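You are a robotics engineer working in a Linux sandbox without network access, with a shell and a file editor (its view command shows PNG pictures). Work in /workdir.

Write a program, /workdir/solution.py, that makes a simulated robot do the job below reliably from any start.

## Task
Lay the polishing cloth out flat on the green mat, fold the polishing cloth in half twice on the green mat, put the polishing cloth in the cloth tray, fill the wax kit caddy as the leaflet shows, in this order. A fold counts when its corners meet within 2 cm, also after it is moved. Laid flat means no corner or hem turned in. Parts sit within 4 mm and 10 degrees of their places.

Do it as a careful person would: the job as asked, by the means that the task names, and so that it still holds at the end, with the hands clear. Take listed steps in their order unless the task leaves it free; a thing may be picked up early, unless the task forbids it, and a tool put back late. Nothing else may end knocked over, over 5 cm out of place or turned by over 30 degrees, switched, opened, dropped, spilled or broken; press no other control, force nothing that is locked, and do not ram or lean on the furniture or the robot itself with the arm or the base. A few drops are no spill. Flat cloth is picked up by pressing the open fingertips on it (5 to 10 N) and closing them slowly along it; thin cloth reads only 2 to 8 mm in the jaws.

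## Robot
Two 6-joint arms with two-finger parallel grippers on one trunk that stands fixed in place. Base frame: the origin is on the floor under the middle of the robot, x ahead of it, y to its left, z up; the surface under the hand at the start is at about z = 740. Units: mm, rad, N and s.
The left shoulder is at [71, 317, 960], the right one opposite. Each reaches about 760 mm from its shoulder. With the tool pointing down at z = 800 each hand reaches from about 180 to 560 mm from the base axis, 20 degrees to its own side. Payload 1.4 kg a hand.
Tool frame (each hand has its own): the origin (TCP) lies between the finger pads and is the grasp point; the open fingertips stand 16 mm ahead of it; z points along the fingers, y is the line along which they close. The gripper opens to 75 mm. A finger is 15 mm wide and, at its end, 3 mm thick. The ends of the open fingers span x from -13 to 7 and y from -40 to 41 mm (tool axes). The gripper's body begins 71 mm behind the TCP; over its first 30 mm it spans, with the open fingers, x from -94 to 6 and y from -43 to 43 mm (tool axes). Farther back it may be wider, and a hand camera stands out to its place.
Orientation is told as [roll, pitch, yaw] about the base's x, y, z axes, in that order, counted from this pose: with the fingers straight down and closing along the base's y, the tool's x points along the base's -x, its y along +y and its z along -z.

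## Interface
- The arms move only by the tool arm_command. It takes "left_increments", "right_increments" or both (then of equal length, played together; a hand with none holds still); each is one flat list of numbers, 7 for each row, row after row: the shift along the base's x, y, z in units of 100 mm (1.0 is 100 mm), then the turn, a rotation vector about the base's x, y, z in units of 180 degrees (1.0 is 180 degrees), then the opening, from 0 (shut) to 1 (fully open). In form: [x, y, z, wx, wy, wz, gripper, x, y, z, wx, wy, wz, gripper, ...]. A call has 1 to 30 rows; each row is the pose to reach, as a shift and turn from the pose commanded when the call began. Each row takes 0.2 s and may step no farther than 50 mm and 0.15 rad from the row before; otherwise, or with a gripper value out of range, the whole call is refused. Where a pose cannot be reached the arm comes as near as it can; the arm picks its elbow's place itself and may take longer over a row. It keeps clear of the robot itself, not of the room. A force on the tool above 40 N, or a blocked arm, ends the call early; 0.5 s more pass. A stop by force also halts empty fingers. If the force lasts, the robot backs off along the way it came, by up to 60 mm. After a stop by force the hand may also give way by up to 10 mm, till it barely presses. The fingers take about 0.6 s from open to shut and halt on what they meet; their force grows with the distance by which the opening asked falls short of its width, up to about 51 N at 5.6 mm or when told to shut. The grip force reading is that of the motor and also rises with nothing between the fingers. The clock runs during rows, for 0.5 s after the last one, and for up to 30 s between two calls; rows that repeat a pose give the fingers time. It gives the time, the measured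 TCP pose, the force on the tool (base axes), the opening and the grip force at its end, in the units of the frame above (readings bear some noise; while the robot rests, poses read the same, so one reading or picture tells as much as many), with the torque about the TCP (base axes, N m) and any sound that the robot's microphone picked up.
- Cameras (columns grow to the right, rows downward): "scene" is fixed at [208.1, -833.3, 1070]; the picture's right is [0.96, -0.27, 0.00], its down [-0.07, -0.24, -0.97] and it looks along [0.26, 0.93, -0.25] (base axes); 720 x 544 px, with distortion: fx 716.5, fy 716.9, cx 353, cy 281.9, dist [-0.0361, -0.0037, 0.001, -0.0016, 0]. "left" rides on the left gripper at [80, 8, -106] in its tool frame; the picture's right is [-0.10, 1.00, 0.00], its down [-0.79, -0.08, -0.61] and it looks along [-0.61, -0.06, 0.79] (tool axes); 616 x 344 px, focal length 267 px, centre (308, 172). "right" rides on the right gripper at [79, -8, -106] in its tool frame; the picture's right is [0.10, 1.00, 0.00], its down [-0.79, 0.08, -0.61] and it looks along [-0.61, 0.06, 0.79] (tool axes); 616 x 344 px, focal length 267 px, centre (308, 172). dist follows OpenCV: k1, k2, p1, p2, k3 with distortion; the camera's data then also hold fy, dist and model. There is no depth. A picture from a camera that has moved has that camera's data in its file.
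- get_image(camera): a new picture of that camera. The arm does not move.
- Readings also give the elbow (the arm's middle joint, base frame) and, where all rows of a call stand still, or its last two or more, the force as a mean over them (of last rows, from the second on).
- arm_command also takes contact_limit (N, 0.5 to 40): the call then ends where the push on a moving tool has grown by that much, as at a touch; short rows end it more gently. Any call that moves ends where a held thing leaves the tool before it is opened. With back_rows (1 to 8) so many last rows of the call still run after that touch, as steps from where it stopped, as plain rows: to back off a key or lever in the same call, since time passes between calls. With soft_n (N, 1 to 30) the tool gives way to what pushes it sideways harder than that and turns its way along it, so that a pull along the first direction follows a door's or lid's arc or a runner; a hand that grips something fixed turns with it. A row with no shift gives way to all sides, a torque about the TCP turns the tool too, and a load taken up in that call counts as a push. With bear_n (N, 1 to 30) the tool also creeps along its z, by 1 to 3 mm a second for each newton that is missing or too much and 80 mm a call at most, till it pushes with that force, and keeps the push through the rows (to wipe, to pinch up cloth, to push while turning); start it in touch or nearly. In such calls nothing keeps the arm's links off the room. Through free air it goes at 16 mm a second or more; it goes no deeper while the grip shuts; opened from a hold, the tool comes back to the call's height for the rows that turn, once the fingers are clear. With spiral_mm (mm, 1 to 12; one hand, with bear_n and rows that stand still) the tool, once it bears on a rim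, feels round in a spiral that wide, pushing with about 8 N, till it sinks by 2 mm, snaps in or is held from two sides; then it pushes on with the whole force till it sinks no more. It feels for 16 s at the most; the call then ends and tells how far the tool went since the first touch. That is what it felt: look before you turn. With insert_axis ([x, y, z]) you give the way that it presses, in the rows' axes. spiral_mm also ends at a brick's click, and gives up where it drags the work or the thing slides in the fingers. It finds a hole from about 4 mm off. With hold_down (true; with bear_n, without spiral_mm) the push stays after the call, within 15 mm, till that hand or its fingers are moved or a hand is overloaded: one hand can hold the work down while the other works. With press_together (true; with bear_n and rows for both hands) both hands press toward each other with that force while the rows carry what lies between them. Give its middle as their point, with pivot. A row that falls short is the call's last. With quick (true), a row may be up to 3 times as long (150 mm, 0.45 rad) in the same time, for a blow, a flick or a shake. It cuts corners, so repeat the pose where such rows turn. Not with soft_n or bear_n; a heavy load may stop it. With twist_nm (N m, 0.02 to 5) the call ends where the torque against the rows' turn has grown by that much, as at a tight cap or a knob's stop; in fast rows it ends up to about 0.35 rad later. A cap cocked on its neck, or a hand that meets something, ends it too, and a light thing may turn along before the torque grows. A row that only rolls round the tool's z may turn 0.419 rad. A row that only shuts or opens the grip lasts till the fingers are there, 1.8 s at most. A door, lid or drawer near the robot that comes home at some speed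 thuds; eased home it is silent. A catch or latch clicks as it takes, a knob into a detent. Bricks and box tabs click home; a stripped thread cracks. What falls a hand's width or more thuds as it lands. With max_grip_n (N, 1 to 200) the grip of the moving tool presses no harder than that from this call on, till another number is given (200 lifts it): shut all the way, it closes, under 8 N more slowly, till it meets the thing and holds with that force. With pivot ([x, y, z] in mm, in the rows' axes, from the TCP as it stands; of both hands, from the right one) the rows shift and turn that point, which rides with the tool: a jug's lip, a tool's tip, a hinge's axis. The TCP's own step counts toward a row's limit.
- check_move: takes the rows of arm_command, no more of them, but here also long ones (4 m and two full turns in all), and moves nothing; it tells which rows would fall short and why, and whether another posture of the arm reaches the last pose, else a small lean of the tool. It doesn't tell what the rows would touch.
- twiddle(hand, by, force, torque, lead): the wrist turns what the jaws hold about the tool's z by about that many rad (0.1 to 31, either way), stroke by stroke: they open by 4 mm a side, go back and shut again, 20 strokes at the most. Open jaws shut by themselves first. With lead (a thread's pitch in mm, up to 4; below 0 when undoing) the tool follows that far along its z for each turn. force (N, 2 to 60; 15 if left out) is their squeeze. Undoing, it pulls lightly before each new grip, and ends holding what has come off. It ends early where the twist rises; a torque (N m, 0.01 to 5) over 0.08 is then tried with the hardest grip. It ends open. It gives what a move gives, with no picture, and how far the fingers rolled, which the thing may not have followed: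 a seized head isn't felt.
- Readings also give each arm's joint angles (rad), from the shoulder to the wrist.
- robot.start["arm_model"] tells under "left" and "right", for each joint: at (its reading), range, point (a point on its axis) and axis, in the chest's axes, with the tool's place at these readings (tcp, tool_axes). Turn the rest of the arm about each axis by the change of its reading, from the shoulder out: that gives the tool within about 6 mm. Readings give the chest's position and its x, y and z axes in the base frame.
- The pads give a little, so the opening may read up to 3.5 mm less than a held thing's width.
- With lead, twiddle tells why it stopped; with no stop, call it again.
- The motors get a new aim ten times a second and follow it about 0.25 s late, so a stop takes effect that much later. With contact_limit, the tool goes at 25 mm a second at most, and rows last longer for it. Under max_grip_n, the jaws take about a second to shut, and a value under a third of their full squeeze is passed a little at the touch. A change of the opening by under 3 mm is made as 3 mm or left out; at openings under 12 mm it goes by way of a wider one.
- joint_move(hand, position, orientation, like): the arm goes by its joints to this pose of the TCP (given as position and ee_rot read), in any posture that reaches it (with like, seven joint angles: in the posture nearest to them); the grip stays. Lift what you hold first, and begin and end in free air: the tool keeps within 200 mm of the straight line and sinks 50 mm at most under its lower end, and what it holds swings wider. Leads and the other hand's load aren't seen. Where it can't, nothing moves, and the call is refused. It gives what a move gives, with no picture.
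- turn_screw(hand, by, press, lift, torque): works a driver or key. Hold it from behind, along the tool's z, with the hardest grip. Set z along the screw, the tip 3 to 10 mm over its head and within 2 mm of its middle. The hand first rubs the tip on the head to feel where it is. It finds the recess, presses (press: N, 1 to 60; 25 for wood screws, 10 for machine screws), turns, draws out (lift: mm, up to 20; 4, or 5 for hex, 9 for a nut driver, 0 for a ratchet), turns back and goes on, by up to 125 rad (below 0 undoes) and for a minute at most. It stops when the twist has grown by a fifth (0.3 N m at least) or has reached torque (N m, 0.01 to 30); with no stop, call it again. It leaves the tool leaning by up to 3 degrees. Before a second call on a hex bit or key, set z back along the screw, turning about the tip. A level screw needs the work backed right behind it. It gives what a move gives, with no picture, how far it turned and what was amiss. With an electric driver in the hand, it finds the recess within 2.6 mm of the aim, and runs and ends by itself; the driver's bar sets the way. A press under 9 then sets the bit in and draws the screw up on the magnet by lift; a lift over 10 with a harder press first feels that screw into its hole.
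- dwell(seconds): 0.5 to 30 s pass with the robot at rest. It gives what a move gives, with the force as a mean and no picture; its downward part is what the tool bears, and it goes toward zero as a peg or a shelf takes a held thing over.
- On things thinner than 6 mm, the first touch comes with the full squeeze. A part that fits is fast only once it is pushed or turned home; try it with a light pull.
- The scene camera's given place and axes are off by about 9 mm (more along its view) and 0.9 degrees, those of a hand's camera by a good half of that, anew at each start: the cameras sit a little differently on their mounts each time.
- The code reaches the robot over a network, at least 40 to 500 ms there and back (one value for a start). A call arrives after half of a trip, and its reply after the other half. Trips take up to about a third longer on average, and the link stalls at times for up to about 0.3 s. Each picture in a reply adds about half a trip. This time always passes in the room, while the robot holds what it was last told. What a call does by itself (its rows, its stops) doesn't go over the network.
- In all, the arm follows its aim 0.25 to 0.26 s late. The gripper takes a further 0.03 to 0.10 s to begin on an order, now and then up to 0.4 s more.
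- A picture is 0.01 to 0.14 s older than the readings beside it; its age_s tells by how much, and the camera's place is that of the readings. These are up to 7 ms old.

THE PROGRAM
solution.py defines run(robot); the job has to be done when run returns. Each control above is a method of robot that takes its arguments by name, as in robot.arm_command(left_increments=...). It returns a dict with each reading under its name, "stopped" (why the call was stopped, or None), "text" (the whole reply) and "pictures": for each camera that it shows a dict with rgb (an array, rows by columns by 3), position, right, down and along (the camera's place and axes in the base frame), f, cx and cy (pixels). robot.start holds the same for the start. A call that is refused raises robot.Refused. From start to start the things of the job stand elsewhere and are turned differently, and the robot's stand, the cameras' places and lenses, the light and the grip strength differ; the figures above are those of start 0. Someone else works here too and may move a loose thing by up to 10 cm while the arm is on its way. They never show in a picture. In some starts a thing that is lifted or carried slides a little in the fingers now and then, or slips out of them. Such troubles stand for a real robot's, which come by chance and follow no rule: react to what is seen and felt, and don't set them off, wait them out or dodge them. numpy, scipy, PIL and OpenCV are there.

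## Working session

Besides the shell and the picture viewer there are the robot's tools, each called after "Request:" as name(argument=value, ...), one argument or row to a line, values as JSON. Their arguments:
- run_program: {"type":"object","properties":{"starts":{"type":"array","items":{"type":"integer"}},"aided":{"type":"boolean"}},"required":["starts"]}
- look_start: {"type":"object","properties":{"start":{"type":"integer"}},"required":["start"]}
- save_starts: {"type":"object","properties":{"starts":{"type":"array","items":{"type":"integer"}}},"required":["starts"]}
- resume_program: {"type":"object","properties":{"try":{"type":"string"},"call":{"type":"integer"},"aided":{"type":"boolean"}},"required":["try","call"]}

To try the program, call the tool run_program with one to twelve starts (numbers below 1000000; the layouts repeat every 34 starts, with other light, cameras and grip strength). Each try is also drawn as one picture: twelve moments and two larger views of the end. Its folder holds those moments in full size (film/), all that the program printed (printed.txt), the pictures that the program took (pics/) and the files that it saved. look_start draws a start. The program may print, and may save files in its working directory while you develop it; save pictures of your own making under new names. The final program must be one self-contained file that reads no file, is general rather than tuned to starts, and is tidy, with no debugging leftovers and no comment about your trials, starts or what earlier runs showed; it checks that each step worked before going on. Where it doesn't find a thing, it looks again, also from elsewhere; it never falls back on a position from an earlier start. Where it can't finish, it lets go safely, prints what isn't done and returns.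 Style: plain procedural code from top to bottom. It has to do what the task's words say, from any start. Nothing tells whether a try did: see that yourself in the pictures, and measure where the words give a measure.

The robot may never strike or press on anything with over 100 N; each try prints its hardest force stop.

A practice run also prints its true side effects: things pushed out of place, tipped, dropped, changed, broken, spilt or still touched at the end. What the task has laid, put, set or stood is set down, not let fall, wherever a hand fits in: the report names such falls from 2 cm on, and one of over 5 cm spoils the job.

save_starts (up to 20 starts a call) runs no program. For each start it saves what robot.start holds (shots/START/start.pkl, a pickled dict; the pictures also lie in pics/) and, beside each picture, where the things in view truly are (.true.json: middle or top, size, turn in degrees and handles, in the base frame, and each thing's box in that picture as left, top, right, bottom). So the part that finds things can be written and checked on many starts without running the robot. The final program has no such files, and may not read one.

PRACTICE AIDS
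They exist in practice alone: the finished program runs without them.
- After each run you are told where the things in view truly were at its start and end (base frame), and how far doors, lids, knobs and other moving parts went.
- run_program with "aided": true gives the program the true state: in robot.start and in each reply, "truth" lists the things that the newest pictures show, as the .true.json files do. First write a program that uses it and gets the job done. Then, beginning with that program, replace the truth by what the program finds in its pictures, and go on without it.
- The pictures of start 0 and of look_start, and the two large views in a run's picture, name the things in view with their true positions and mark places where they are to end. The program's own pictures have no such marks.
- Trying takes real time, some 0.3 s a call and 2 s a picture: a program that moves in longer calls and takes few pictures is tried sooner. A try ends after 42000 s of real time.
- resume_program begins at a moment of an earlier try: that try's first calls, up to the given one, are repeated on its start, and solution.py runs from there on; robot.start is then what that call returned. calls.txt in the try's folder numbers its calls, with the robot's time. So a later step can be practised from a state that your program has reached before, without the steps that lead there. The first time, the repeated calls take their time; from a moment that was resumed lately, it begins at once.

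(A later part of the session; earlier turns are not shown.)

View /workdir/view/m.png

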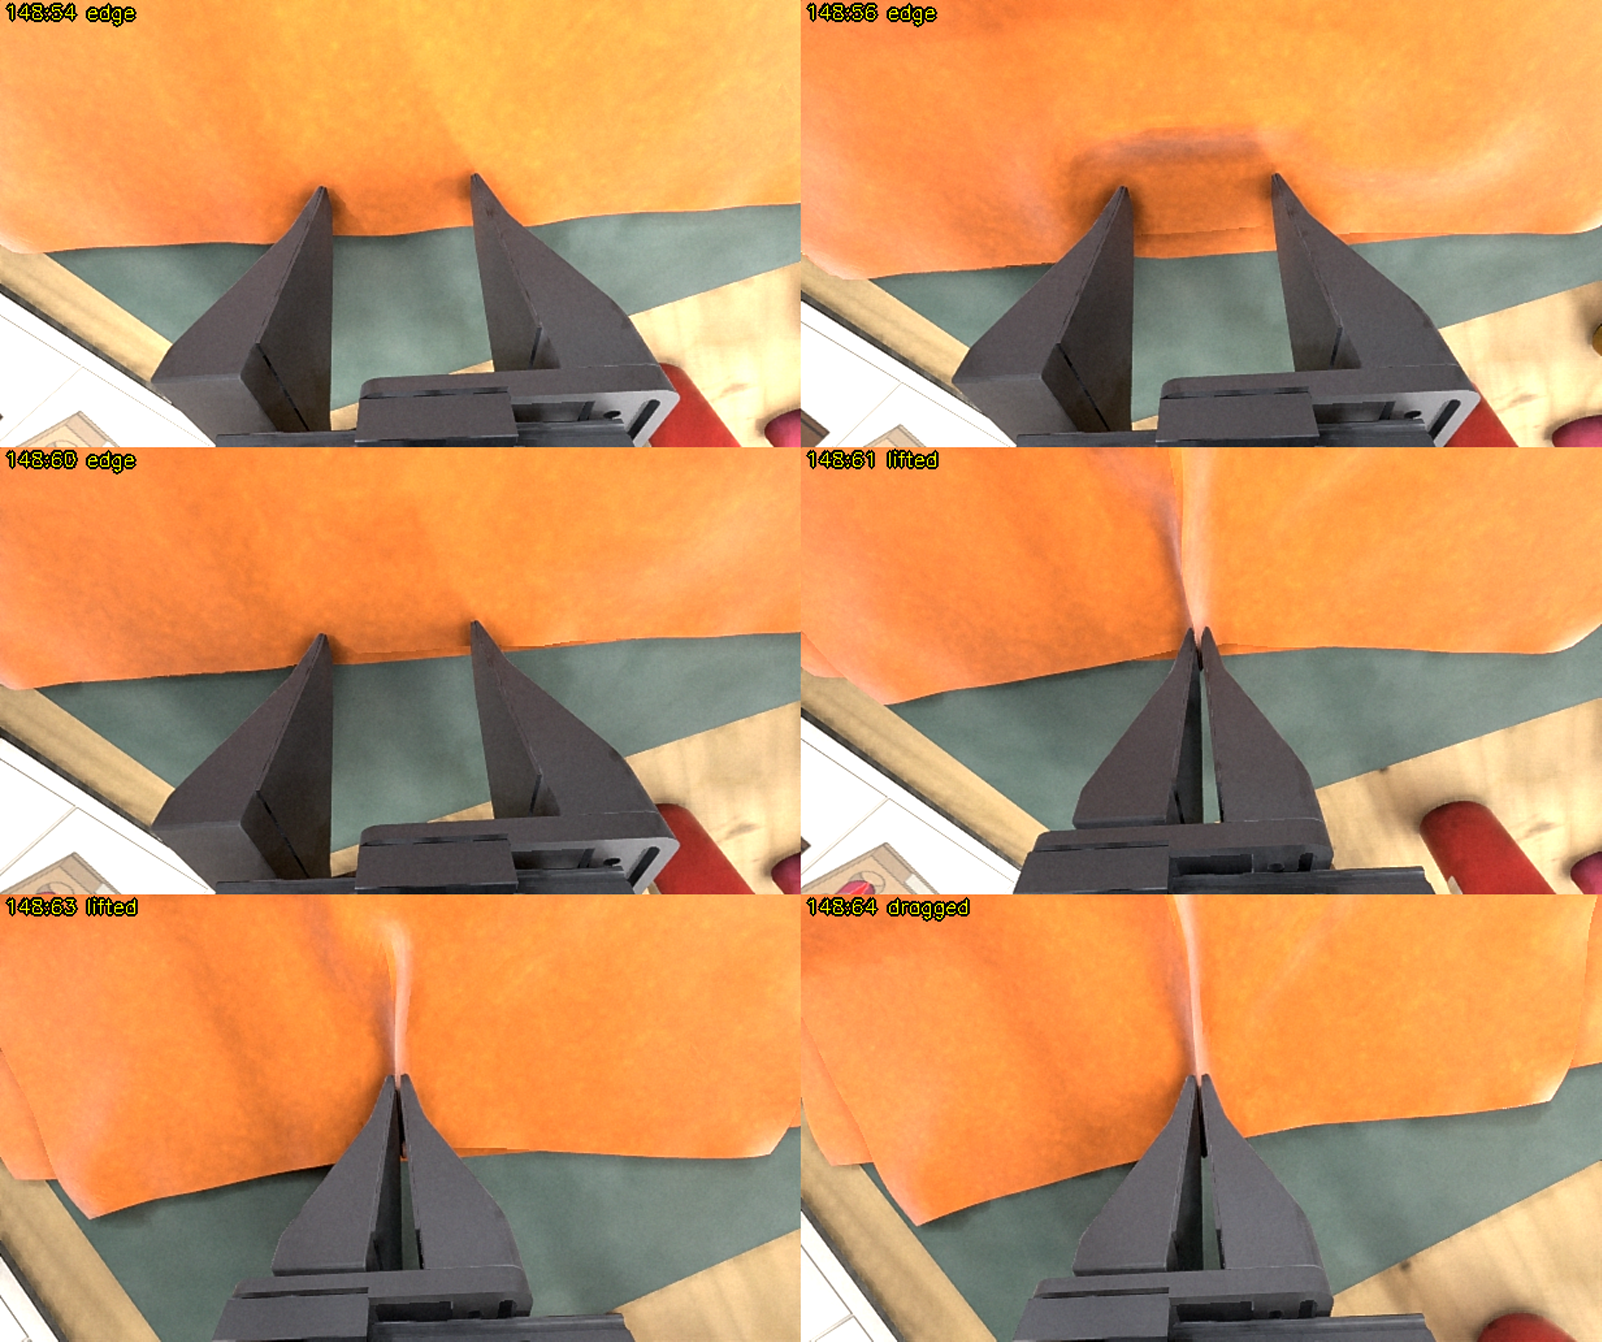

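```bash
cd /workdir; cat src/p8_kit.py
```

```text
# ---------------------------------------------------------------- filling the caddy

SIDE_VIEWS = ((-190, 0, 280), (-60, 190, 280), (-60, -190, 280))
GRIP_POINT = np.array([-2.0, 0.0, 8.0])
HOVER, LIFT = 60.0, 54.0


def onto(first, second):
    """The least turn that takes one direction to another."""
    return spun(unit(np.cross(first, second)) * np.arccos(np.clip(first @ second, -1, 1)))


def grip_costs(name, positions, axes, moves, least):
    """What it costs to hold these poses, each drawn back along the tool, raised and opened as the moves say."""
    cost = np.zeros(len(axes))
    for back, rise, opening in moves:
        q = motor_angles("left", positions - back * axes[..., 2] + rise * UP, axes)
        spare, gap = slack(q), np.full(len(q), -99.0)
        usable = (spare > 0) & np.isfinite(cost)
        gap[usable] = clearance("left", q[usable], opening, (name,))
        cost += np.where(gap > least, (np.maximum(16 - gap, 0) / 5) ** 2 + 4 * np.maximum(3 - gap, 0) + (np.maximum(0.12 - spare, 0) / 0.1) ** 2, np.inf)
    return cost + np.nan_to_num(q[:, 4] ** 2 + 0.2 * q[:, 5] ** 2)


def loose_opening(name):
    return max(KIT[name]["grip"][1], 24) + 9.0


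def best_seat(name, foot, axis):
    """How to set a part into its hole when its foot and axis lie so in the tool's frame.

    Gives the cost, the tool's axes, and how deep the hand can take the foot between the other parts.
    """
    level = tool_turn(0.0, np.arctan2(-axis[0], -axis[2]))
    axes, options = turn(2, np.arange(0, 360, 7.5) * DEG) @ onto(level @ axis, UP) @ level, []
    for short in (0.0, 8.0, 15.0):
        cost = grip_costs(name, at_height(hole_of(name), HOLE_FLOOR) - axes @ foot, axes,
                          [(0, rise, loose_opening(name)) for rise in (short, (short + LIFT) / 2, LIFT)], -5)
        options.append((cost.min() + 0.6 * short, axes[np.argmin(cost)], HOLE_FLOOR + short))
        if cost.min() < 5:
            break
    return min(options, key=lambda option: option[0])


def best_grip(name):
    """The pose in which to take a part so that it can also be set into its hole; or None."""
    part, (height, width, _) = state["parts"][name], KIT[name]["grip"]
    options, opening = [], min(width + 22, FULL_OPENING)
    moves = (0, 0, opening), (HOVER / 2, 0, opening), (HOVER, 0, opening), (0, LIFT, width)
    for least in (2, -10):
        for tilt in np.arange(-35, 81, 7) * DEG:
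            axes = onto(UP, part["axis"]) @ tool_turn(np.arange(0, 360, 10) * DEG, tilt)
            positions = part["foot"] + height * part["axis"] - axes @ GRIP_POINT
            cost, axis = grip_costs(name, positions, axes, moves, least), tool_turn(0.0, tilt)[2]
            if np.isfinite(cost.min()):
                total = cost.min() + best_seat(name, GRIP_POINT - height * axis, axis)[0] + ((tilt - 8 * DEG) / (20 * DEG)) ** 2
                options.append((total, positions[np.argmin(cost)], axes[np.argmin(cost)]))
        total, position, axes = min(options, key=lambda option: option[0], default=(np.inf, None, None))
        log("GRIP", name, "cost %.1f" % total, None if axes is None else ("tilt", int(np.arcsin(-axes[:, 0] @ part["axis"]) / DEG), "clear", int(clearance("left", motor_angles("left", position, axes), width + 22, (name,)))))  #DEV
        if np.isfinite(total):
            return position, axes
    return None


def in_jaws(name):
    return abs(jaw_width("left") - KIT[name]["grip"][1]) < 8


def take_part(name):
    """Go over a part, look where it is now, grip it and lift it. Gives its foot and axis in the tool's frame; or None."""
    height, width, force = KIT[name]["grip"]
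    opening = min(width + 22, FULL_OPENING)
    for _ in range(3):
        grip, part = best_grip(name), state["parts"][name]
        if grip is None or not travel("left", motor_angles("left", grip[0] - HOVER * grip[1][:, 2], grip[1]), opening):
            return None
        foot, axis, match = fit_part([look("left")], name, part["foot"], part["axis"], 6 * np.eye(3)[:2], free_turns(part["axis"], 0.06))
        log("SEEN", name, "match %.2f" % match, "shift", foot - part["foot"])  #DEV
        if match < 0.45:
            if name != BRUSH or length(part["foot"][:2] - hole_of(name)) > 15:
                return None
            foot, axis = part["foot"], part["axis"]  # In its hole the brush has just been seen better from the sides.
        note_part(name, foot, axis)
        if length(foot - part["foot"]) < 7:
            break
    axes = onto(part["axis"], axis) @ grip[1]
    position = foot + height * axis - axes @ GRIP_POINT
    slide("left", position - 25 * axes[:, 2], axes, 18)
    slide("left", position, axes, 10)
    settle(["left"])
    reached, reached_axes = tool_pose("left")
    held_foot, held_axis = (foot - reached) @ reached_axes * (1, 0, 1), axis @ reached_axes
    play({}, {"left": 0.0}, rest=5, max_grip_n=force)
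    log("GRIPPED", name, "width", jaw_width("left"), "force", state["reading"]["left_grip_force"], "off", (reached - position) @ axes)  #DEV
    state["load"]["left"], state["carried"] = (KIT[name]["weight"], held_foot + 0.45 * height * held_axis), name
    if in_jaws(name) and slide("left", position + LIFT * (axis if axis[2] > 0.7 else UP), axes, 14) and in_jaws(name):
        return see_held(look("left"), name, held_foot, held_axis)
    state["load"].clear()
    play({}, {"left": opening}, rest=2)
    slide("left", goal_pose("left")[0] - HOVER * axes[:, 2] * (goal_pose("left")[0][2] < position[2] + 20))
    return None


def held_points(name, foot, axis):
    """Points on a held part, in the tool's frame."""
    rim = at_height(heading(np.arange(8) * np.pi / 4), 0) @ onto(UP, axis).T
    radius, top = max(band[0] for band in KIT[name]["bands"]), KIT[name]["grip"][0]
    return np.vstack([foot + height * axis + radius * rim for height in np.arange(0, top, 25)] + [foot])


def see_held(view, name, foot, axis):
    """How a held part lies in the tool's frame now, for it may have slid in the fingers."""
    tool = view["axes"] @ camera_pose("left", np.zeros(3), np.eye(3))[1].T
    position, ahead = view["place"] - camera_pose("left", np.zeros(3), tool)[0], np.cross((0, 1, 0), axis)
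    if "pad" in name:  # The fingers squeeze a pad out of round, so the rays are stretched by as much.
        stretch = np.eye(3) + np.clip(22 / max(view["opening"], 1) - 1, 0, 0.5) * np.outer(tool[:, 1], tool[:, 1])
        view = dict(view, place=position + stretch @ (view["place"] - position), axes=stretch @ view["axes"], shares=colour_shares(view))

    def fit(along, scale):
        swing = 0.05 if name == BRUSH and scale == 1 else scale  # The brush is too light to swing in the fingers.
        seen_foot, seen_axis, match = fit_part([view], name, position + tool @ foot, tool @ axis,
                                               np.array([along * axis, 2 * swing * ahead, (0, 1, 0)]) @ tool.T,
                                               np.array([(0, 3 * swing, 0), ahead]) @ tool.T * DEG)
        log("HELD", name, "match %.2f" % match, "foot shift", (seen_foot - position) @ tool - foot, "along %.1f" % (((seen_foot - position) @ tool - foot) @ axis), "turn", np.cross(axis, seen_axis @ tool) / DEG)  #DEV
        return (seen_foot - position) @ tool, seen_axis @ tool, match

    for scale in (1, 3):
        seen = fit(3 * scale, scale)
        if seen[2] > 0.55:
            if "pad" not in name or length(seen[0] - foot) > 6:
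                foot, axis, _ = seen if abs((seen[0] - foot) @ axis) > 5 else fit(0.1, scale)
            break
    note_part(name, position + tool @ foot, tool @ axis)
    return foot, axis


def foot_place(foot):
    position, axes = tool_pose("left")
    return position + axes @ foot


def leant_rows(axes, foot, spots, leans):
    """Postures that hold a part's foot at these spots while its top leans by these level vectors."""
    turned = spun(np.cross(UP, at_height(leans, 0))) @ axes
    return motor_angles("left", spots - turned @ foot, turned)


def best_lean(name, axes, foot, axis, tried):
    """Which way, and how far, a part can lean over its hole; ways that have been tried are avoided."""
    ways, shares = combinations(np.arange(24) * 15 * DEG, np.array([1, 0.75, 0.5, 0.3]))
    leans = np.clip(3.8 / KIT[name]["hole"][2], 11 * DEG, 20 * DEG) * shares[:, None] * heading(ways)
    q = leant_rows(axes, foot, at_height(hole_of(name), CADDY_TOP - 4), np.vstack([leans, [0, 0]]))
    position, tool = true_pose("left", q)
    load = position[:, None] + held_points(name, foot, axis) @ np.swapaxes(tool, 1, 2)
    gap = np.fmin(clearance("left", q, KIT[name]["grip"][1], (name,)), room_distance(load, (name, "caddy")).min(1))
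    cost = 4 * (1 - shares) + np.maximum(min(6, gap[-1]) - gap[:-1], 0) + 100 * (slack(q[:-1]) < 0.025) + 0.5 * np.abs(heading(ways) @ axes[:2, 0])
    return leans[np.argmin(cost + sum(1.5 * np.maximum(heading(ways) @ unit(lean) + 0.3, 0) for lean in tried))]


def sink_part(name, axes, foot, lean, lowest):
    """Dip the low edge of a leaning part into its hole, slide it to the wall, set it upright and lower it.

    The arm only pushes lightly, so that the hole can guide the foot. Tells whether it has come down.
    """
    hole, way = hole_of(name), unit(lean)

    def follow(stops, counts, trim):
        """Each stop gives the foot's shift along and across the lean, its height, the share of the lean, and the push forward and down."""
        along, aside, z, share, forward, down = between(np.array(stops, float), np.interp(np.arange(sum(counts)) + 1, np.cumsum((0,) + counts), np.arange(len(stops)))).T
        q = leant_rows(axes, foot, at_height(hole + np.outer(along, way) + np.outer(aside, across(way)), z), np.outer(share, lean))
        done = not np.isnan(q).any() and play({"left": q + trim + yielding("left", q, at_height(np.outer(forward, way), -down), foot)})
        log("SINK", name, "foot", to_local("caddy", foot_place(foot)) - KIT[name]["hole"][:2], "z %.1f" % foot_place(foot)[2], "lean", lean / DEG)  #DEV
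        return done

    over = (-4.5, 0, CADDY_TOP + KIT[name]["hole"][2] * length(lean) + 6, 1, 0, 0)
    if not follow([(0, 0, HOLE_FLOOR + LIFT, 0, 0, 0), over], (5,), 0):
        return False
    trim, entered = 0.7 * (state["goal"]["left"] - read_angles("left")), (0, 0, CADDY_TOP - 7, 0, 0, 1.6)
    touch = CADDY_TOP - 1
    stops = [over, (-4.5, 0, touch, 1, 0, 0), (-4.5, 0, touch, 1, 0, 1.3), (-4.5, 3, touch, 1, 0, 1.3), (-4, -3, touch, 1, 0, 1.3),
             (-3, 0, touch, 1, 0.4, 1.3), (3, 0, touch - 2, 1, 1.1, 1.3), (2, 0, touch - 4, 0, 0.6, 1.3), entered]
    if not follow(stops, (3, 1, 1, 2, 1, 4, 5, 2), trim) or foot_place(foot)[2] > CADDY_TOP - 5:
        return False
    down = (0, 0, lowest, 0, 0, 1.5 * (lowest == HOLE_FLOOR))
    if follow([entered, down], (4,), trim) and foot_place(foot)[2] > lowest + 4:
        follow([down] + [(0, 0, lowest, share, 0, 2.0) for share in (0.3, -0.3, 0)], (2, 3, 2), trim)
    return foot_place(foot)[2] < max(CADDY_TOP - 11, lowest + 3)


def release_part(name, position, axes):
    """Stop pushing, open the fingers as far as there is room, and draw the hand up to a pose."""
    q, loose = read_angles("left"), loose_opening(name)
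    opening = max([loose] + [width for width in (loose + 5, loose + 10) if clearance("left", q, width, (name,)) > 3])
    state["load"].clear()
    play({"left": q}, {"left": [0.0, opening]}, rest=3)
    rows = line_rows("left", q, goal_pose("left")[0] + 24 * UP, goal_pose("left")[1], 12)
    play({"left": np.vstack([rows, line_rows("left", rows[-1], position, axes, 15)])})


def balance_brush(view, axes, grip):
    """Bring the point at which the brush is held right over its hole, so that it stays upright on its narrow foot."""
    register_on_caddy(view)
    log("BALANCE off", to_local("caddy", foot_place(grip)) - KIT[BRUSH]["hole"][:2], "z", foot_place(grip)[2], "turn", turn_between(axes, tool_pose("left")[1]) / DEG)  #DEV
    over = at_height(hole_of(BRUSH), foot_place(grip)[2] - 0.5)
    play({"left": np.linspace(read_angles("left"), motor_angles("left", over - axes @ grip, axes), 4)[1:]})
    settle(["left"], 1.0, 3)
    log("BALANCE then", to_local("caddy", foot_place(grip)) - KIT[BRUSH]["hole"][:2], "z", foot_place(grip)[2], "turn", turn_between(axes, tool_pose("left")[1]) / DEG)  #DEV
    look("left")  #DEV


def seat_part(name, foot, axis):
    """Carry a held part over its hole, look at both, set it in and let go; if it won't go in, it is still held.

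    The camera tells least well how far ahead the foot is, so further tries search along that line.
    """
    trusted, tried = False, []
    for _ in range(10):
        cost, axes, lowest = best_seat(name, foot, axis)
        over = leant_rows(axes, foot, at_height(hole_of(name), HOLE_FLOOR + LIFT), np.zeros(2))
        if not np.isfinite(cost) or not travel("left", over, 0.0, (name,), 30, held_points(name, foot, axis)) or not in_jaws(name):
            return False
        view = look("left")
        foot, seen_axis = see_held(view, name, foot, axis)
        axes, axis = onto(axes @ seen_axis, UP) @ axes, seen_axis
        if not register_on_caddy(view) and not trusted:
            trusted = look_for_caddy(name, foot, axis)
            continue
        guess = foot + (0, -7, 7, 0, -14, 14)[len(tried) % 6] * np.cross((0, 1, 0), axis)
        tried.append(best_lean(name, axes, guess, axis, tried))
        above = at_height(hole_of(name), HOLE_FLOOR + LIFT) - axes @ guess
        if sink_part(name, axes, guess, tried[-1], lowest):
            state["seated"].append(name)
            view = look("left")
            low = foot_place(see_held(view, name, foot, axis)[0] + guess - foot)
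            log("LOW", name, low[:2] - hole_of(name), low[2])  #DEV
            if low[2] < max(CADDY_TOP - 6, lowest + 4) and length(low[:2] - hole_of(name)) < 14:
                if name == BRUSH:
                    balance_brush(view, axes, foot + KIT[name]["grip"][0] * axis)
                release_part(name, above, axes)
                note_caddy()
                return True
            state["seated"].remove(name)
        if not in_jaws(name):
            return False
        slide("left", above, axes, 12)
    return False


def stand_aside(name, foot, axis):
    """Stand a held part on a free spot of the table and let go of it."""
    spots = table_grid((-120, 0), (241, 601), 60).reshape(-1, 2)
    spots = at_height(from_local("mat", spots), np.where(np.all(np.abs(spots) < MAT_HALF, 1), MAT_Z, TABLE_Z))
    spots = spots[room_distance(spots + 20 * UP, (name,)) > 45]
    level = tool_turn(0.0, np.arctan2(-axis[0], -axis[2]))
    for spot in sorted(spots, key=lambda spot: length(spot - foot_place(foot))):
        axes = turn(2, np.arange(0, 360, 15) * DEG) @ onto(level @ axis, UP) @ level
        cost = grip_costs(name, spot - axes @ foot, axes, [(0, rise, loose_opening(name)) for rise in (0, 50)], 8)
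        axes = axes[np.argmin(cost)]
        if np.isfinite(cost.min()) and travel("left", leant_rows(axes, foot, spot + 50 * UP, np.zeros(2)), 0.0, (name,), 30,
                                              held_points(name, foot, axis)):
            slide("left", spot - 2 * UP - axes @ foot, axes, 8)
            release_part(name, spot + 50 * UP - axes @ foot, axes)
            note_part(name, spot)
            return
    raise GiveUp("the %s could not be set down" % name)


def look_for_caddy(name, foot, axis):
    """Look at the caddy from high up, with a part in the hand, and search for it if it has been moved."""
    views, points = [], at_height(from_local("caddy", box_corners(CADDY_HALF, CADDY_TOP)[:, :2]), CADDY_TOP)
    state["floor"] = 1030.0
    for wish in ((-150, 0, 400), (-80, 120, 400), (-80, -120, 400)):
        q = viewpoint("left", points, points.mean(0) + wish, jaw_width("left"), (name,))
        if q is not None and travel("left", q, 0.0, (name,), 30, held_points(name, foot, axis)):
            views.append(look("left"))
            see_held(views[-1], name, foot, axis)
            if register_on_caddy(views[-1]) or find_caddy(views):
                return True
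    return False


def look_at_hole(name, wish):
    floor, state["floor"] = at_height(hole_of(name), HOLE_FLOOR), 930.0
    return look_from("left", floor + box_corners((50, 50), 850) - TABLE_Z * UP, floor + wish, FULL_OPENING)


def is_seated(name, within):
    """Whether pictures, from where the hand is and if in doubt from the sides, show a part upright on the floor of its hole.

    The brush has room to stand off the middle or to topple, so it takes two pictures, and its place is noted if it does so.
    """
    views = []
    for wish in (None, *SIDE_VIEWS):
        view = look_at_hole(name, wish) if wish else look("left")
        if not (register_on_caddy(view) or (find_caddy([view]) if wish else name != BRUSH)):
            continue
        floor, views = at_height(hole_of(name), HOLE_FLOOR), views[-1:] + [view]
        if name == BRUSH and len(views) < 2:
            continue
        for shown in [views] if name == BRUSH or len(views) < 2 else [views, [view]]:
            foot, _, match = fit_part(shown, name, floor, UP, np.diag([1.5, 1.5, 6.0]))
            upright = match > 0.45 and abs(foot[2] - floor[2]) < 7
            if upright and name == BRUSH:
                foot = fit_part(shown, name, floor, UP, np.diag([2.5, 2.5, 0.3]))[0]
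            log("SEATED", name, "match %.2f" % match, "off", foot - floor)  #DEV
            if upright and length(foot[:2] - floor[:2]) < within:
                return True
        if name == BRUSH and upright:
            note_part(name, at_height(foot, HOLE_FLOOR))
        if name == BRUSH and (upright or find_leaning_brush(views)):
            break
    else:
        del state["parts"][name]
    state["seated"].remove(name)
    return False


def brush_has_toppled():
    """Whether pictures from the sides show the brush leaning in its hole, among the other parts."""
    views = []
    for wish in SIDE_VIEWS:
        views = views[-1:] + [look_at_hole(BRUSH, wish)]
        register_on_caddy(views[-1])
        if len(views) < 2:
            continue
        foot, _, match = fit_part(views, BRUSH, at_height(hole_of(BRUSH), HOLE_FLOOR), UP, 4 * np.eye(3))
        log("STANDS", "match %.2f" % match, foot - at_height(hole_of(BRUSH), HOLE_FLOOR))  #DEV
        if match > 0.45:
            break
        if find_leaning_brush(views):
            state["seated"].remove(BRUSH)
            return True
    return False


def put_in(name):
    """Set one part into its hole. If it is not where it was, it is searched for again."""
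    near = from_local("mat", KIT_MIDDLE)
    for number in range(8):
        if name not in state["parts"] and survey_kit([name], False, near, np.array([150, 150]), True):
            if survey_kit([name], False, from_local("mat", KIT_MIDDLE), KIT_HALF, True):
                continue
        near, held = state["parts"][name]["foot"][:2], take_part(name)
        log("TAKEN", name, held is not None)  #DEV
        if held is not None and seat_part(name, *held):
            if is_seated(name, 6.0 if name != BRUSH else 3.5 if number < 3 else 4.3):
                return
            near = hole_of(name)
        elif held is not None and in_jaws(name):
            stand_aside(name, *see_held(look("left"), name, *held))
        else:
            log("FAILED", name, state.pop("stopped", None), jaw_width("left"))  #DEV
            state["load"].clear()
            del state["parts"][name]
            near = (near + goal_pose("left")[0][:2]) / 2
    raise GiveUp("the %s is not in the caddy" % name)


def fill_caddy():
    """Set the parts into their holes in the leaflet's order; the brush is looked at again at the end, as it topples easily."""
    park("right")
    state["margin"] = 0.0
    if "caddy" in survey_kit(KIT, True, from_local("mat", KIT_MIDDLE), KIT_HALF) and "caddy" not in state["fixtures"]:
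        raise GiveUp("the caddy was not found")
    for name in KIT:
        put_in(name)
    if brush_has_toppled():
        put_in(BRUSH)
```

```bash
cd /workdir; awk '/STOWED/{f=1} f' runs/038_start163/log.txt | grep -v -E "picture|settle" | cut -c1-190 | head -70
```

```text
 572.4  3159 STOWED
 577.5  3170   right 19 rows to [ 232.8 -470.4 1056.7] off [-0.4 -0.9 -1.5] F [3.1, -3.4, 3.7] w 74.7  
 580.1  3176   left 10 rows to [ 390.1  282.4 1049.4] off [-1.7  0.4  0.5] F [-5.6, -2.3, -3.6] w 75.0  
 580.1  3178     mat points 192 of 195 rms 0.11 surprise 1.1 shift [-0.1  0.5  0.5] turn [ 0.1 -0.   0.1]
 586.1  3191   left 26 rows to [ 462.4  541.9 1061.8] off [ 0.2 -0.1  3.1] F [-7.1, -2.2, -4.6] w 75.0  
 586.1  3193    part polish bottle [(0.6, [-147.0, 297.0], 740, 1.0), (0.6, [-147.0, 296.0], 740, 1.0)]
 586.1  3193    part glass rinse bottle [(0.82, [-61.0, 271.0], 740, 1.0)]
 586.1  3193    part detailing brush [(0.81, [269.0, 265.0], 744, 1.0), (0.8, [263.0, 265.0], 744, 1.0)]
 586.1  3193    part car wax tin [(0.93, [18.0, 278.0], 740, 1.0), (-0.14, [78.0, 249.0], 740, 1.0)]
 586.1  3193    part tire gel bottle [(0.87, [128.0, 255.0], 740, 1.0), (0.43, [107.0, 706.0], 740, 1.0), (0.0, [0.0, 280.0], 740, 1.0)]
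 586.1  3193    part waxing pad [(-0.85, [321.0, 260.0], 740, 1.0)]
 586.1  3193    solid ['brown'] [610.7 696.1] yaw 112.4 match 0.98 area 2.74
 589.0  3200   left 5 rows to [ 643.9  494.1 1031.2] off [-2.1 -1.   4.7] F [-12.8, -0.8, -3.6] w 75.0  
 589.0  3202    part waxing pad []
 589.0  3202    solid ['brown'] [610.9 691.4] yaw 108.4 match 0.96 area 4.35
 592.1  3209   left 9 rows to [ 484.5  197.9 1121.2] off [ 0.4 -0.5 -0.8] F [3.1, -1.9, 2.2] w 75.0  
 592.1  3210     mat points 271 of 277 rms 0.11 surprise 1.2 shift [0.1 0.4 0.7] turn [ 0.  -0.1 -0.1]
 592.1  3211    part waxing pad []
 592.1  3211    solid ['brown'] [176.4 465. ] yaw 55.3 match 0.98 area 3.44
 592.1  3211     caddy points 266 of 293 rms 0.39 surprise 0.8 shift [ 0.1 -0.7  0.2] turn [-0.1 -0.1  0.2]
 592.1  3211     caddy points 275 of 277 rms 0.29 surprise 0.6 shift [-0.1 -1.7  0.3] turn [-0.  -0.1  0.3]
 592.1  3211     caddy share 0.88
 599.6  3228   left 30 rows to [ 508.4  597.3 1083.3] off [ 15.7 -50.6  -7.6] F [0.9, 0.4, 2.4] w 75.0  
 600.8  3231   left 3 rows to [ 508.4  597.3 1083.3] off [-1.1  0.9  4.9] F [-0.1, -0.6, -0.5] w 75.0  
 600.8  3232    part waxing pad []
 603.1  3238   left 6 rows to [ 652.2  400.  1049.9] off [ 1.3 -6.2  3.2] F [0.4, 0.1, 1.5] w 75.0  
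 603.1  3239    part waxing pad []
 609.5  3253   left 26 rows to [ 445.3  514.  1075.6] off [ 1.5 -0.5 -2.3] F [2.0, -1.4, 0.0] w 75.0  
 609.5  3254     mat points 99 of 106 rms 0.09 surprise 3.6 shift [-1.1  3.2  0.6] turn [ 0.  -0.1  0. ]
 609.5  3255    part waxing pad []
 612.8  3262   left 11 rows to [ 530.9  120.1 1103.3] off [-0.6 -3.5 -6.5] F [1.5, -0.8, 0.2] w 75.0  
 612.8  3263     mat points 149 of 151 rms 0.09 surprise 1.3 shift [0.2 0.3 0.7] turn [ 0.1 -0.   0.1]
 612.8  3264    part waxing pad []
 616.1  3271   left 11 rows to [ 459.6  350.7 1018.8] off [-0.3 -0.1  1.5] F [0.7, -1.1, 0.8] w 75.0  
 616.1  3272     mat points 232 of 235 rms 0.10 surprise 1.5 shift [-0.   1.   0.5] turn [-0. -0. -0.]
 616.1  3273    part waxing pad [(0.0, [-38.0, -237.0], 740, 1.0), (-0.61, [72.0, -476.0], 740, 1.0)]
 620.1  3282   left 14 rows to [ 335.2 -184.3  987.2] off [-1.8  0.5  2.6] F [-0.3, -0.1, 1.5] w 75.0  
 620.1  3284     mat points 139 of 164 rms 0.17 surprise 1.6 shift [-0.4  0.8 -0.5] turn [ 0.   0.1 -0.2]
 620.1  3284    part waxing pad [(0.0, [286.0, -280.0], 740, 1.0)]
 620.1  3284    part waxing pad [(0.0, [179.0, -268.0], 740, 1.0), (0.0, [218.0, -465.0], 740, 1.0), (-0.91, [-27.0, -353.0], 740, 1.0)]
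 626.1  3297   left 23 rows to [ 329.7  584.6 1091.8] off [-0.3 -0.9 -4.7] F [7.7, 3.1, 5.2] w 75.0  
 626.1  3299    part waxing pad [(0.52, [-78.0, 548.0], 740, 1.0), (0.0, [286.0, -280.0], 740, 1.0)]
 626.1  3299    part buffing pad [(0.9, [-118.0, 410.0], 740, 1.0)]
 626.1  3299 MISSING []
 626.1  3301 GRIP polish bottle cost 8.8 ('tilt', 62, 'clear', 54)
 632.3  3314   left 17 rows to [305.5 339.2 878.1] off [-0.1  0.7 -0.8] F [2.2, 1.2, 1.6] w 45.9  
 632.3  3316 SEEN polish bottle match 0.70 shift [ 3.9 -0.1  0. ]
 633.8  3319   left 3 rows to [329.4 315.2 862.2] off [-0.2 -0.1 -0.4] F [0.6, 2.3, 0.9] w 45.9  
 635.0  3322   left 3 rows to [343.7 298.2 850.9] off [-1.3 -1.4 -0.3] F [0.3, 2.1, 2.0] w 45.9  
 639.0  3333   left 6 rows to [343.7 298.2 850.9] off [2.1 1.8 0.9] F [-0.2, -0.4, -0.4] w 22.8  
 639.0  3333 GRIPPED polish bottle width 22.8 force 35.3 off [0.2 0.3 0.5]
 640.5  3339   left 4 rows to [343.7 298.2 904.9] off [-0.1  1.  -1.3] F [-1.7, -3.8, -2.2] w 22.8  
 640.5  3340 HELD polish bottle match 0.69 foot shift [ 3.7 -1.2 -5.7] along -0.7 turn [ 0.2  3.  -0.5]
 640.5  3340 HELD polish bottle match 0.67 foot shift [ 0.8 -1.8 -1.5] along -0.0 turn [ 0.3  0.8 -0.7]
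 640.5  3340 TAKEN polish bottle True
 644.7  3357   left 16 rows to [732.3 504.7 912.4] off [-0.3  1.9  7. ] F [-2.2, 0.8, -2.1] w 22.8  
 644.7  3358 HELD polish bottle match 0.65 foot shift [-0.7  1.3  1.3] along 0.1 turn [-0.4 -0.4  0.7]
 644.7  3358 HELD polish bottle match 0.65 foot shift [-0.1  0.7  0.2] along -0.0 turn [-0.2  0.4  0.4]
 648.9  3375   left 16 rows to [ 598.6  436.2 1075.9] off [ 1.1  1.4 -6.7] F [9.1, 0.7, 1.1] w 22.8  
 648.9  3376 HELD polish bottle match 0.67 foot shift [ 0.8 -0.2 -0.3] along -0.6 turn [ 0.   0.5 -0. ]
 648.9  3376 HELD polish bottle match 0.66 foot shift [-1.  -0.5  2. ] along 0.0 turn [ 0.1 -1.7 -0.3]
 648.9  3376     caddy points 223 of 228 rms 0.59 surprise 1.0 shift [ 0.7 -0.6  0.3] turn [-0.1 -0.1  0. ]
 648.9  3376     caddy points 211 of 222 rms 0.31 surprise 1.0 shift [ 0.6 -0.6  0.1] turn [-0.1 -0.1 -0. ]
 648.9  3376     caddy share 0.80
 653.4  3393   left 17 rows to [731.  504.8 912.4] off [-0.5 -1.6  5.2] F [-12.4, -4.2, -2.6] w 22.8  
 653.4  3395 HELD polish bottle match 0.66 foot shift [-0.7  0.7  1.1] along 0.2 turn [-0.2 -0.6  0.5]
 653.4  3395 HELD polish bottle match 0.66 foot shift [-0.3  0.7  0.6] along 0.0 turn [-0.2 -0.5  0.5]
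 655.4  3402   left 5 rows to [726.9 521.1 888.5] off [ 0.9 -1.2  9.4] F [-0.7, 0.0, 0.2] w 22.8  
 655.4  3402 SINK polish bottle foot [1.8 5.4] z 789.6 lean [-2.8 10.6]
 657.2  3407   left 19 rows to [722.9 502.5 847.7] off [ 7.4 19.5 39.6] F [-8.5, -3.1, 0.6] w 0.0 stopped in row 4 (left hand): the held thing left the tool; the commanded pose is now the me
```

```bash
cd /workdir; awk '$1>=655' runs/038_start163/log.txt | grep -v -E "settle|points|    part " | cut -c1-230 | head -24;  awk '$1>=655' runs/038_start163/log.txt | grep -E "part polish|MISSING|GRIP|GIVEUP|CRASH|GiveUp" | cut -c1-200 | head -20; grep -n "picture" runs/038_start163/log.txt | awk '$2>640 && $2<670' | cut -c1-50
```

```text
 655.4  3402   left 5 rows to [726.9 521.1 888.5] off [ 0.9 -1.2  9.4] F [-0.7, 0.0, 0.2] w 22.8  
 655.4  3402 SINK polish bottle foot [1.8 5.4] z 789.6 lean [-2.8 10.6]
 657.2  3407   left 19 rows to [722.9 502.5 847.7] off [ 7.4 19.5 39.6] F [-8.5, -3.1, 0.6] w 0.0 stopped in row 4 (left hand): the held thing left the tool; the commanded pose is now the measured one 
 657.2  3407   TEXT stopped in row 4 (left hand): the held thing left the tool; the commanded pose is now the measured one ['stopped in row 4 (left hand): the held thing left the tool; the commanded pose is now the measured one']
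 657.2  3407 SINK polish bottle foot [-1.1  8.9] z 778.6 lean [-2.8 10.6]
 657.2  3407 FAILED polish bottle stopped in row 4 (left hand): the held thing left the tool; the commanded pose is now the measured one 0.0
 661.3  3417   left 17 rows to [ 436.7  417.1 1048.9] off [ 0.3  0.5 -5.4] F [5.9, 5.0, 2.0] w 75.0  
 661.3  3418   picture 125 left MB 313 
 663.5  3422   left 6 rows to [ 564.8  593.1 1082.9] off [-4.5  5.7  4.2] F [2.6, 3.4, 3.1] w 75.0  
 663.5  3423   picture 126 left MB 313 
 663.5  3424 MISSING []
 663.5  3425 GRIP polish bottle cost inf None
 663.5  3425 GRIP polish bottle cost inf None
 663.5  3425 TAKEN polish bottle False
 663.5  3425 FAILED polish bottle None 75.0
 666.6  3431   left 4 rows to [ 578.7  486.2 1076.8] off [-1.1  3.6 -6.8] F [8.9, 7.3, 3.2] w 75.0  
 666.6  3432   picture 127 left MB 313 
 666.6  3433 MISSING []
 666.6  3433 GRIP polish bottle cost inf None
 666.6  3433 GRIP polish bottle cost inf None
 666.6  3433 TAKEN polish bottle False
 666.6  3433 FAILED polish bottle None 75.0
 669.0  3439   left 2 rows to [ 582.7  440.2 1076.8] off [-0.   4.9 -6.1] F [8.4, 6.6, 4.4] w 75.0  
 669.0  3439   picture 128 left MB 313 
 663.5  3424    part polish bottle [(0.82, [522.0, 438.0], 762, -0.01), (0.79, [495.0, 445.0], 781, -0.19), (0.71, [573.0, 401.0], 741, 0.18)]
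 663.5  3424 MISSING []
 663.5  3425 GRIP polish bottle cost inf None
 663.5  3425 GRIP polish bottle cost inf None
 666.6  3433    part polish bottle [(0.81, [517.0, 438.0], 766, -0.05), (0.75, [495.0, 443.0], 786, -0.24), (0.74, [518.0, 438.0], 769, -0.07)]
 666.6  3433 MISSING []
 666.6  3433 GRIP polish bottle cost inf None
 666.6  3433 GRIP polish bottle cost inf None
 669.0  3440    part polish bottle [(0.66, [522.0, 440.0], 764, -0.04), (0.66, [512.0, 441.0], 777, -0.15), (0.61, [483.0, 448.0], 798, -0.34)]
 669.0  3440 MISSING []
 669.0  3440 GRIP polish bottle cost inf None
 669.0  3441 GRIP polish bottle cost inf None
 671.1  3447    part polish bottle [(0.84, [613.0, 454.0], 694, 0.61), (0.84, [519.0, 440.0], 766, -0.05), (0.72, [538.0, 440.0], 754, 0.06)]
 671.1  3447 MISSING []
 671.1  3447 GRIP polish bottle cost inf None
 671.1  3448 GRIP polish bottle cost inf None
 673.5  3454    part polish bottle [(0.86, [534.0, 389.0], 775, -0.13), (0.78, [516.0, 437.0], 769, -0.08), (0.75, [530.0, 527.0], 764, -0.03)]
 673.5  3454 MISSING []
 673.5  3454 GRIP polish bottle cost inf None
 673.5  3455 GRIP polish bottle cost inf None
629: 640.5  3340   picture 121 left MB 313 
634: 644.7  3358   picture 122 left MB 313 
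638: 648.9  3376   picture 123 left MB 313 
645: 653.4  3394   picture 124 left MB 313 
655: 661.3  3418   picture 125 left MB 313 
658: 663.5  3423   picture 126 left MB 313 
666: 666.6  3432   picture 127 left MB 313 
674: 669.0  3439   picture 128 left MB 313 
```

```bash
cd /workdir; sed -n '/^def play/,/^def take_over/p' src/p2_motion.py; grep -n "KIT = " -A22 src/p1_model.py src/p7_kit_sight.py | cut -c1-220 | head -40
```

```text
def play(paths, grips=None, rest=0, push=0.0, drags=None, **options):
    """Run rows of motor angles, for one hand or both. Tells whether all were carried out.

    The fingertips press down with push, and sideways with their hand's drag times as much.
    """
    grips, drags = grips or {}, drags or {}
    count = rest + max([len(rows) for rows in paths.values()] + [np.size(grip) for grip in grips.values()])
    tracks, pieces = {}, np.ones(count, int)
    for hand in set(paths) | set(grips):
        rows, grip = np.reshape(paths.get(hand, state["goal"][hand]), (-1, 6)), np.atleast_1d(grips.get(hand, state["grip"][hand]))
        if np.isnan(rows).any():
            raise GiveUp("a pose is out of reach")
        aims = motor_aims(hand, prolonged(rows, count), np.outer(prolonged(np.atleast_1d(push), count), np.r_[drags.get(hand, (0, 0)), -1]))
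        tracks[hand] = aims, prolonged(grip, count)
        fine = row_effort(hand, between(aims, np.arange(4 * count + 1) / 4), 46.0, 0.138).reshape(count, 4)
        pieces = np.maximum(pieces, np.ceil(4 * fine.max(1)).astype(int))
    marks = np.concatenate([row + np.arange(1, number + 1) / number for row, number in enumerate(pieces)])
    for begin in range(0, len(marks), 30):
        increments = {}
        for hand, (aims, grip) in tracks.items():
            chunk = marks[begin:begin + 30]
            increments[hand + "_increments"] = to_increments(hand, between(aims, chunk), grip[np.ceil(chunk - 1e-9).astype(int) - 1])
        try:
            reading = state["reading"] = state["robot"].arm_command(**increments, **options)
        except state["robot"].Refused:
            reading = dict(state["reading"], stopped="refused")
        state.setdefault("calls", []).append(({hand: state["aim"][hand].copy() for hand in HANDS}, {k: v for k, v in reading.items() if k not in ("pictures", "text")}, options))  #DEV
        for hand in tracks:  #DEV
            log(" ", hand, len(increments[hand + "_increments"]) // 7, "rows to", goal_pose(hand)[0], "off", tool_pose(hand)[0] - goal_pose(hand)[0], "F", reading[hand + "_force"], "w", jaw_width(hand), reading["stopped"] or "", [(k, v) for k, v in reading.items() if not k.startswith(("left_", "right_", "chest", "time", "text", "pictures", "stopped", "truth", "left joints", "right joints", "stops so far"))] or "")  #DEV
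        if reading["stopped"] or any("out of reach" in key for key in reading):
            log("  TEXT", reading["stopped"], [line for line in reading["text"].splitlines() if not line.startswith(("left_", "right_", "chest", "time", "left joints", "right joints"))])  #DEV
            state["stopped"] = str(reading["stopped"])
            for hand in HANDS:
                if "now the measured one" in state["stopped"]:
                    take_over(hand, read_angles(hand))
                elif hand in tracks:
                    command_afresh(hand)
            return False
    return True


def take_over(hand, q):
src/p7_kit_sight.py:13:KIT = {
src/p7_kit_sight.py-14-    "polish bottle": {"hole": (-80.0, 30.0, 22.0), "grip": (109, 24, 40), "weight": 1.6,
src/p7_kit_sight.py-15-                      "bands": [(21, 22, 88, "red"), (16, 88, 97, "red"), (12, 97, 115, "grey"), (21, 0, 22, "red")]},
src/p7_kit_sight.py-16-    "glass rinse bottle": {"hole": (-20.0, 30.0, 20.0), "grip": (104, 24, 40), "weight": 1.2,
src/p7_kit_sight.py-17-                           "bands": [(19, 22, 84, "teal"), (15, 84, 93, "teal"), (12, 93, 110, "white"), (19, 0, 22, "teal")]},
src/p7_kit_sight.py-18-    "tire gel bottle": {"hole": (38.0, 30.0, 18.0), "grip": (95, 24, 40), "weight": 0.9,
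src/p7_kit_sight.py-19-                        "bands": [(12, 85, 100, "yellow"), (17, 22, 77, "grey"), (14, 77, 85, "grey"), (17, 0, 22, "grey")]},
src/p7_kit_sight.py-20-    "detailing brush": {"hole": (88.0, 30.0, 10.2), "grip": (115, 24, 40), "weight": 0.2,
src/p7_kit_sight.py-21-                        "bands": [(9, 26, 55, "purple"), (8.6, 55, 67, "purple"), (8.1, 67, 78, "purple"), (9.1, 78, 100, "purple"),
src/p7_kit_sight.py-22-                                  (8.9, 100, 106, None), (10.2, 106, 112, None), (11.4, 112, 119, None), (12.6, 119, 125, None),
src/p7_kit_sight.py-23-                                  (8.2, 0, 26, "purple")]},
src/p7_kit_sight.py-24-    "car wax tin": {"hole": (-74.0, -28.0, 28.0), "grip": (42, 56, 30), "weight": 0.8,
src/p7_kit_sight.py-25-                    "bands": [(27, 0, 36, "yellow"), (28, 36, 46, "yellow")]},
src/p7_kit_sight.py-26-    "buffing pad": {"hole": (4.0, -28.0, 24.0), "grip": (48, 21, 20), "weight": 0.1,
src/p7_kit_sight.py-27-                    "bands": [(23, 0, 26, "grey"), (22.5, 26, 30, "grey"), (11, 30, 55, "grey")]},
src/p7_kit_sight.py-28-    "waxing pad": {"hole": (76.0, -28.0, 24.0), "grip": (48, 21, 20), "weight": 0.1,
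src/p7_kit_sight.py-29-                   "bands": [(23, 0, 26, "pink"), (22.5, 26, 30, "grey"), (11, 30, 55, "grey")]}}
src/p7_kit_sight.py-30-BRUSH = "detailing brush"
src/p7_kit_sight.py-31-SEARCH_ORDER = ("polish bottle", "glass rinse bottle", BRUSH, "car wax tin", "tire gel bottle", "waxing pad", "buffing pad")
src/p7_kit_sight.py-32-CADDY_HALF, CADDY_TOP, HOLE_FLOOR, STAND_FLOOR = np.array([115.0, 66.0]), 770.0, 748.0, 744.0
src/p7_kit_sight.py-33-TABLE_FRONT, TABLE_LEFT = -195.0, 675.0  # How far from the mat's middle a part can stand on the table.
src/p7_kit_sight.py-34-KIT_MIDDLE, KIT_HALF = np.array([65.0, 380.0]), np.array([240.0, 260.0])  # The table beside the mat.
src/p7_kit_sight.py-35-TRAY_HALF, TRAY_TOP = np.array([128.0, 113.0]), 768.0
```

```bash
cd /workdir; ls runs/038_start163 | head; grep -l "left the tool" runs/03[1-8]*/log.txt | while read f; do echo $f $(grep -E "TEXT.*left the tool" $f | awk '{print $1}' | tr '\n' ' ') "|" $(grep -E "FAILED.*left the tool" $f | cut -c1-45| tr '\n' ' '); done
```

```text
calls.txt
film
film.png
log.txt
pics
printed.txt
solution.py
views.pkl
runs/032_start34/log.txt 68.7 | 71.0 211 FAILED polish bottle stopped in 239.9 1503 FAILED car wax tin stopped in ro 429.8 2264 FAILED waxing pad stopped in row 501.0 2464 FAILED waxing pad stopped in row 510.1 2487 FAILED waxing pad stopped in row
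runs/032_start37/log.txt 60.3 | 62.5 176 FAILED polish bottle stopped in 239.4 1563 FAILED polish bottle stopped in 244.7 1581 FAILED polish bottle stopped in
runs/032_start45/log.txt 77.9 | 80.9 235 FAILED polish bottle stopped in 349.2 1884 FAILED detailing brush stopped i 369.6 1934 FAILED detailing brush stopped i 407.6 2040 FAILED detailing brush stopped i 419.9 2078 FAILED detailing brush stopped i
runs/035_start68/log.txt 63.5 | 64.5 197 FAILED polish bottle stopped in
runs/035_start71/log.txt 268.0 299.8 | 271.4 842 FAILED car wax tin stopped in ro 303.2 929 FAILED car wax tin stopped in ro
runs/037_start11/log.txt 173.8 |
runs/037_start18/log.txt 360.6 465.0 |
runs/037_start19/log.txt 163.1 182.3 |
runs/037_start2/log.txt 163.0 373.9 434.0 |
runs/037_start20/log.txt 930.5 |
runs/037_start22/log.txt 353.6 713.6 |
runs/037_start26/log.txt 591.1 | 768.9 5005 FAILED tire gel bottle stopped i
runs/037_start6/log.txt 197.8 548.7 603.1 | 1167.6 5761 FAILED waxing pad stopped in row
runs/038_start142/log.txt 201.2 289.1 |
runs/038_start162/log.txt 352.7 407.0 |
runs/038_start163/log.txt 657.2 | 657.2 3407 FAILED polish bottle stopped in
runs/038_start165/log.txt 373.4 |
```

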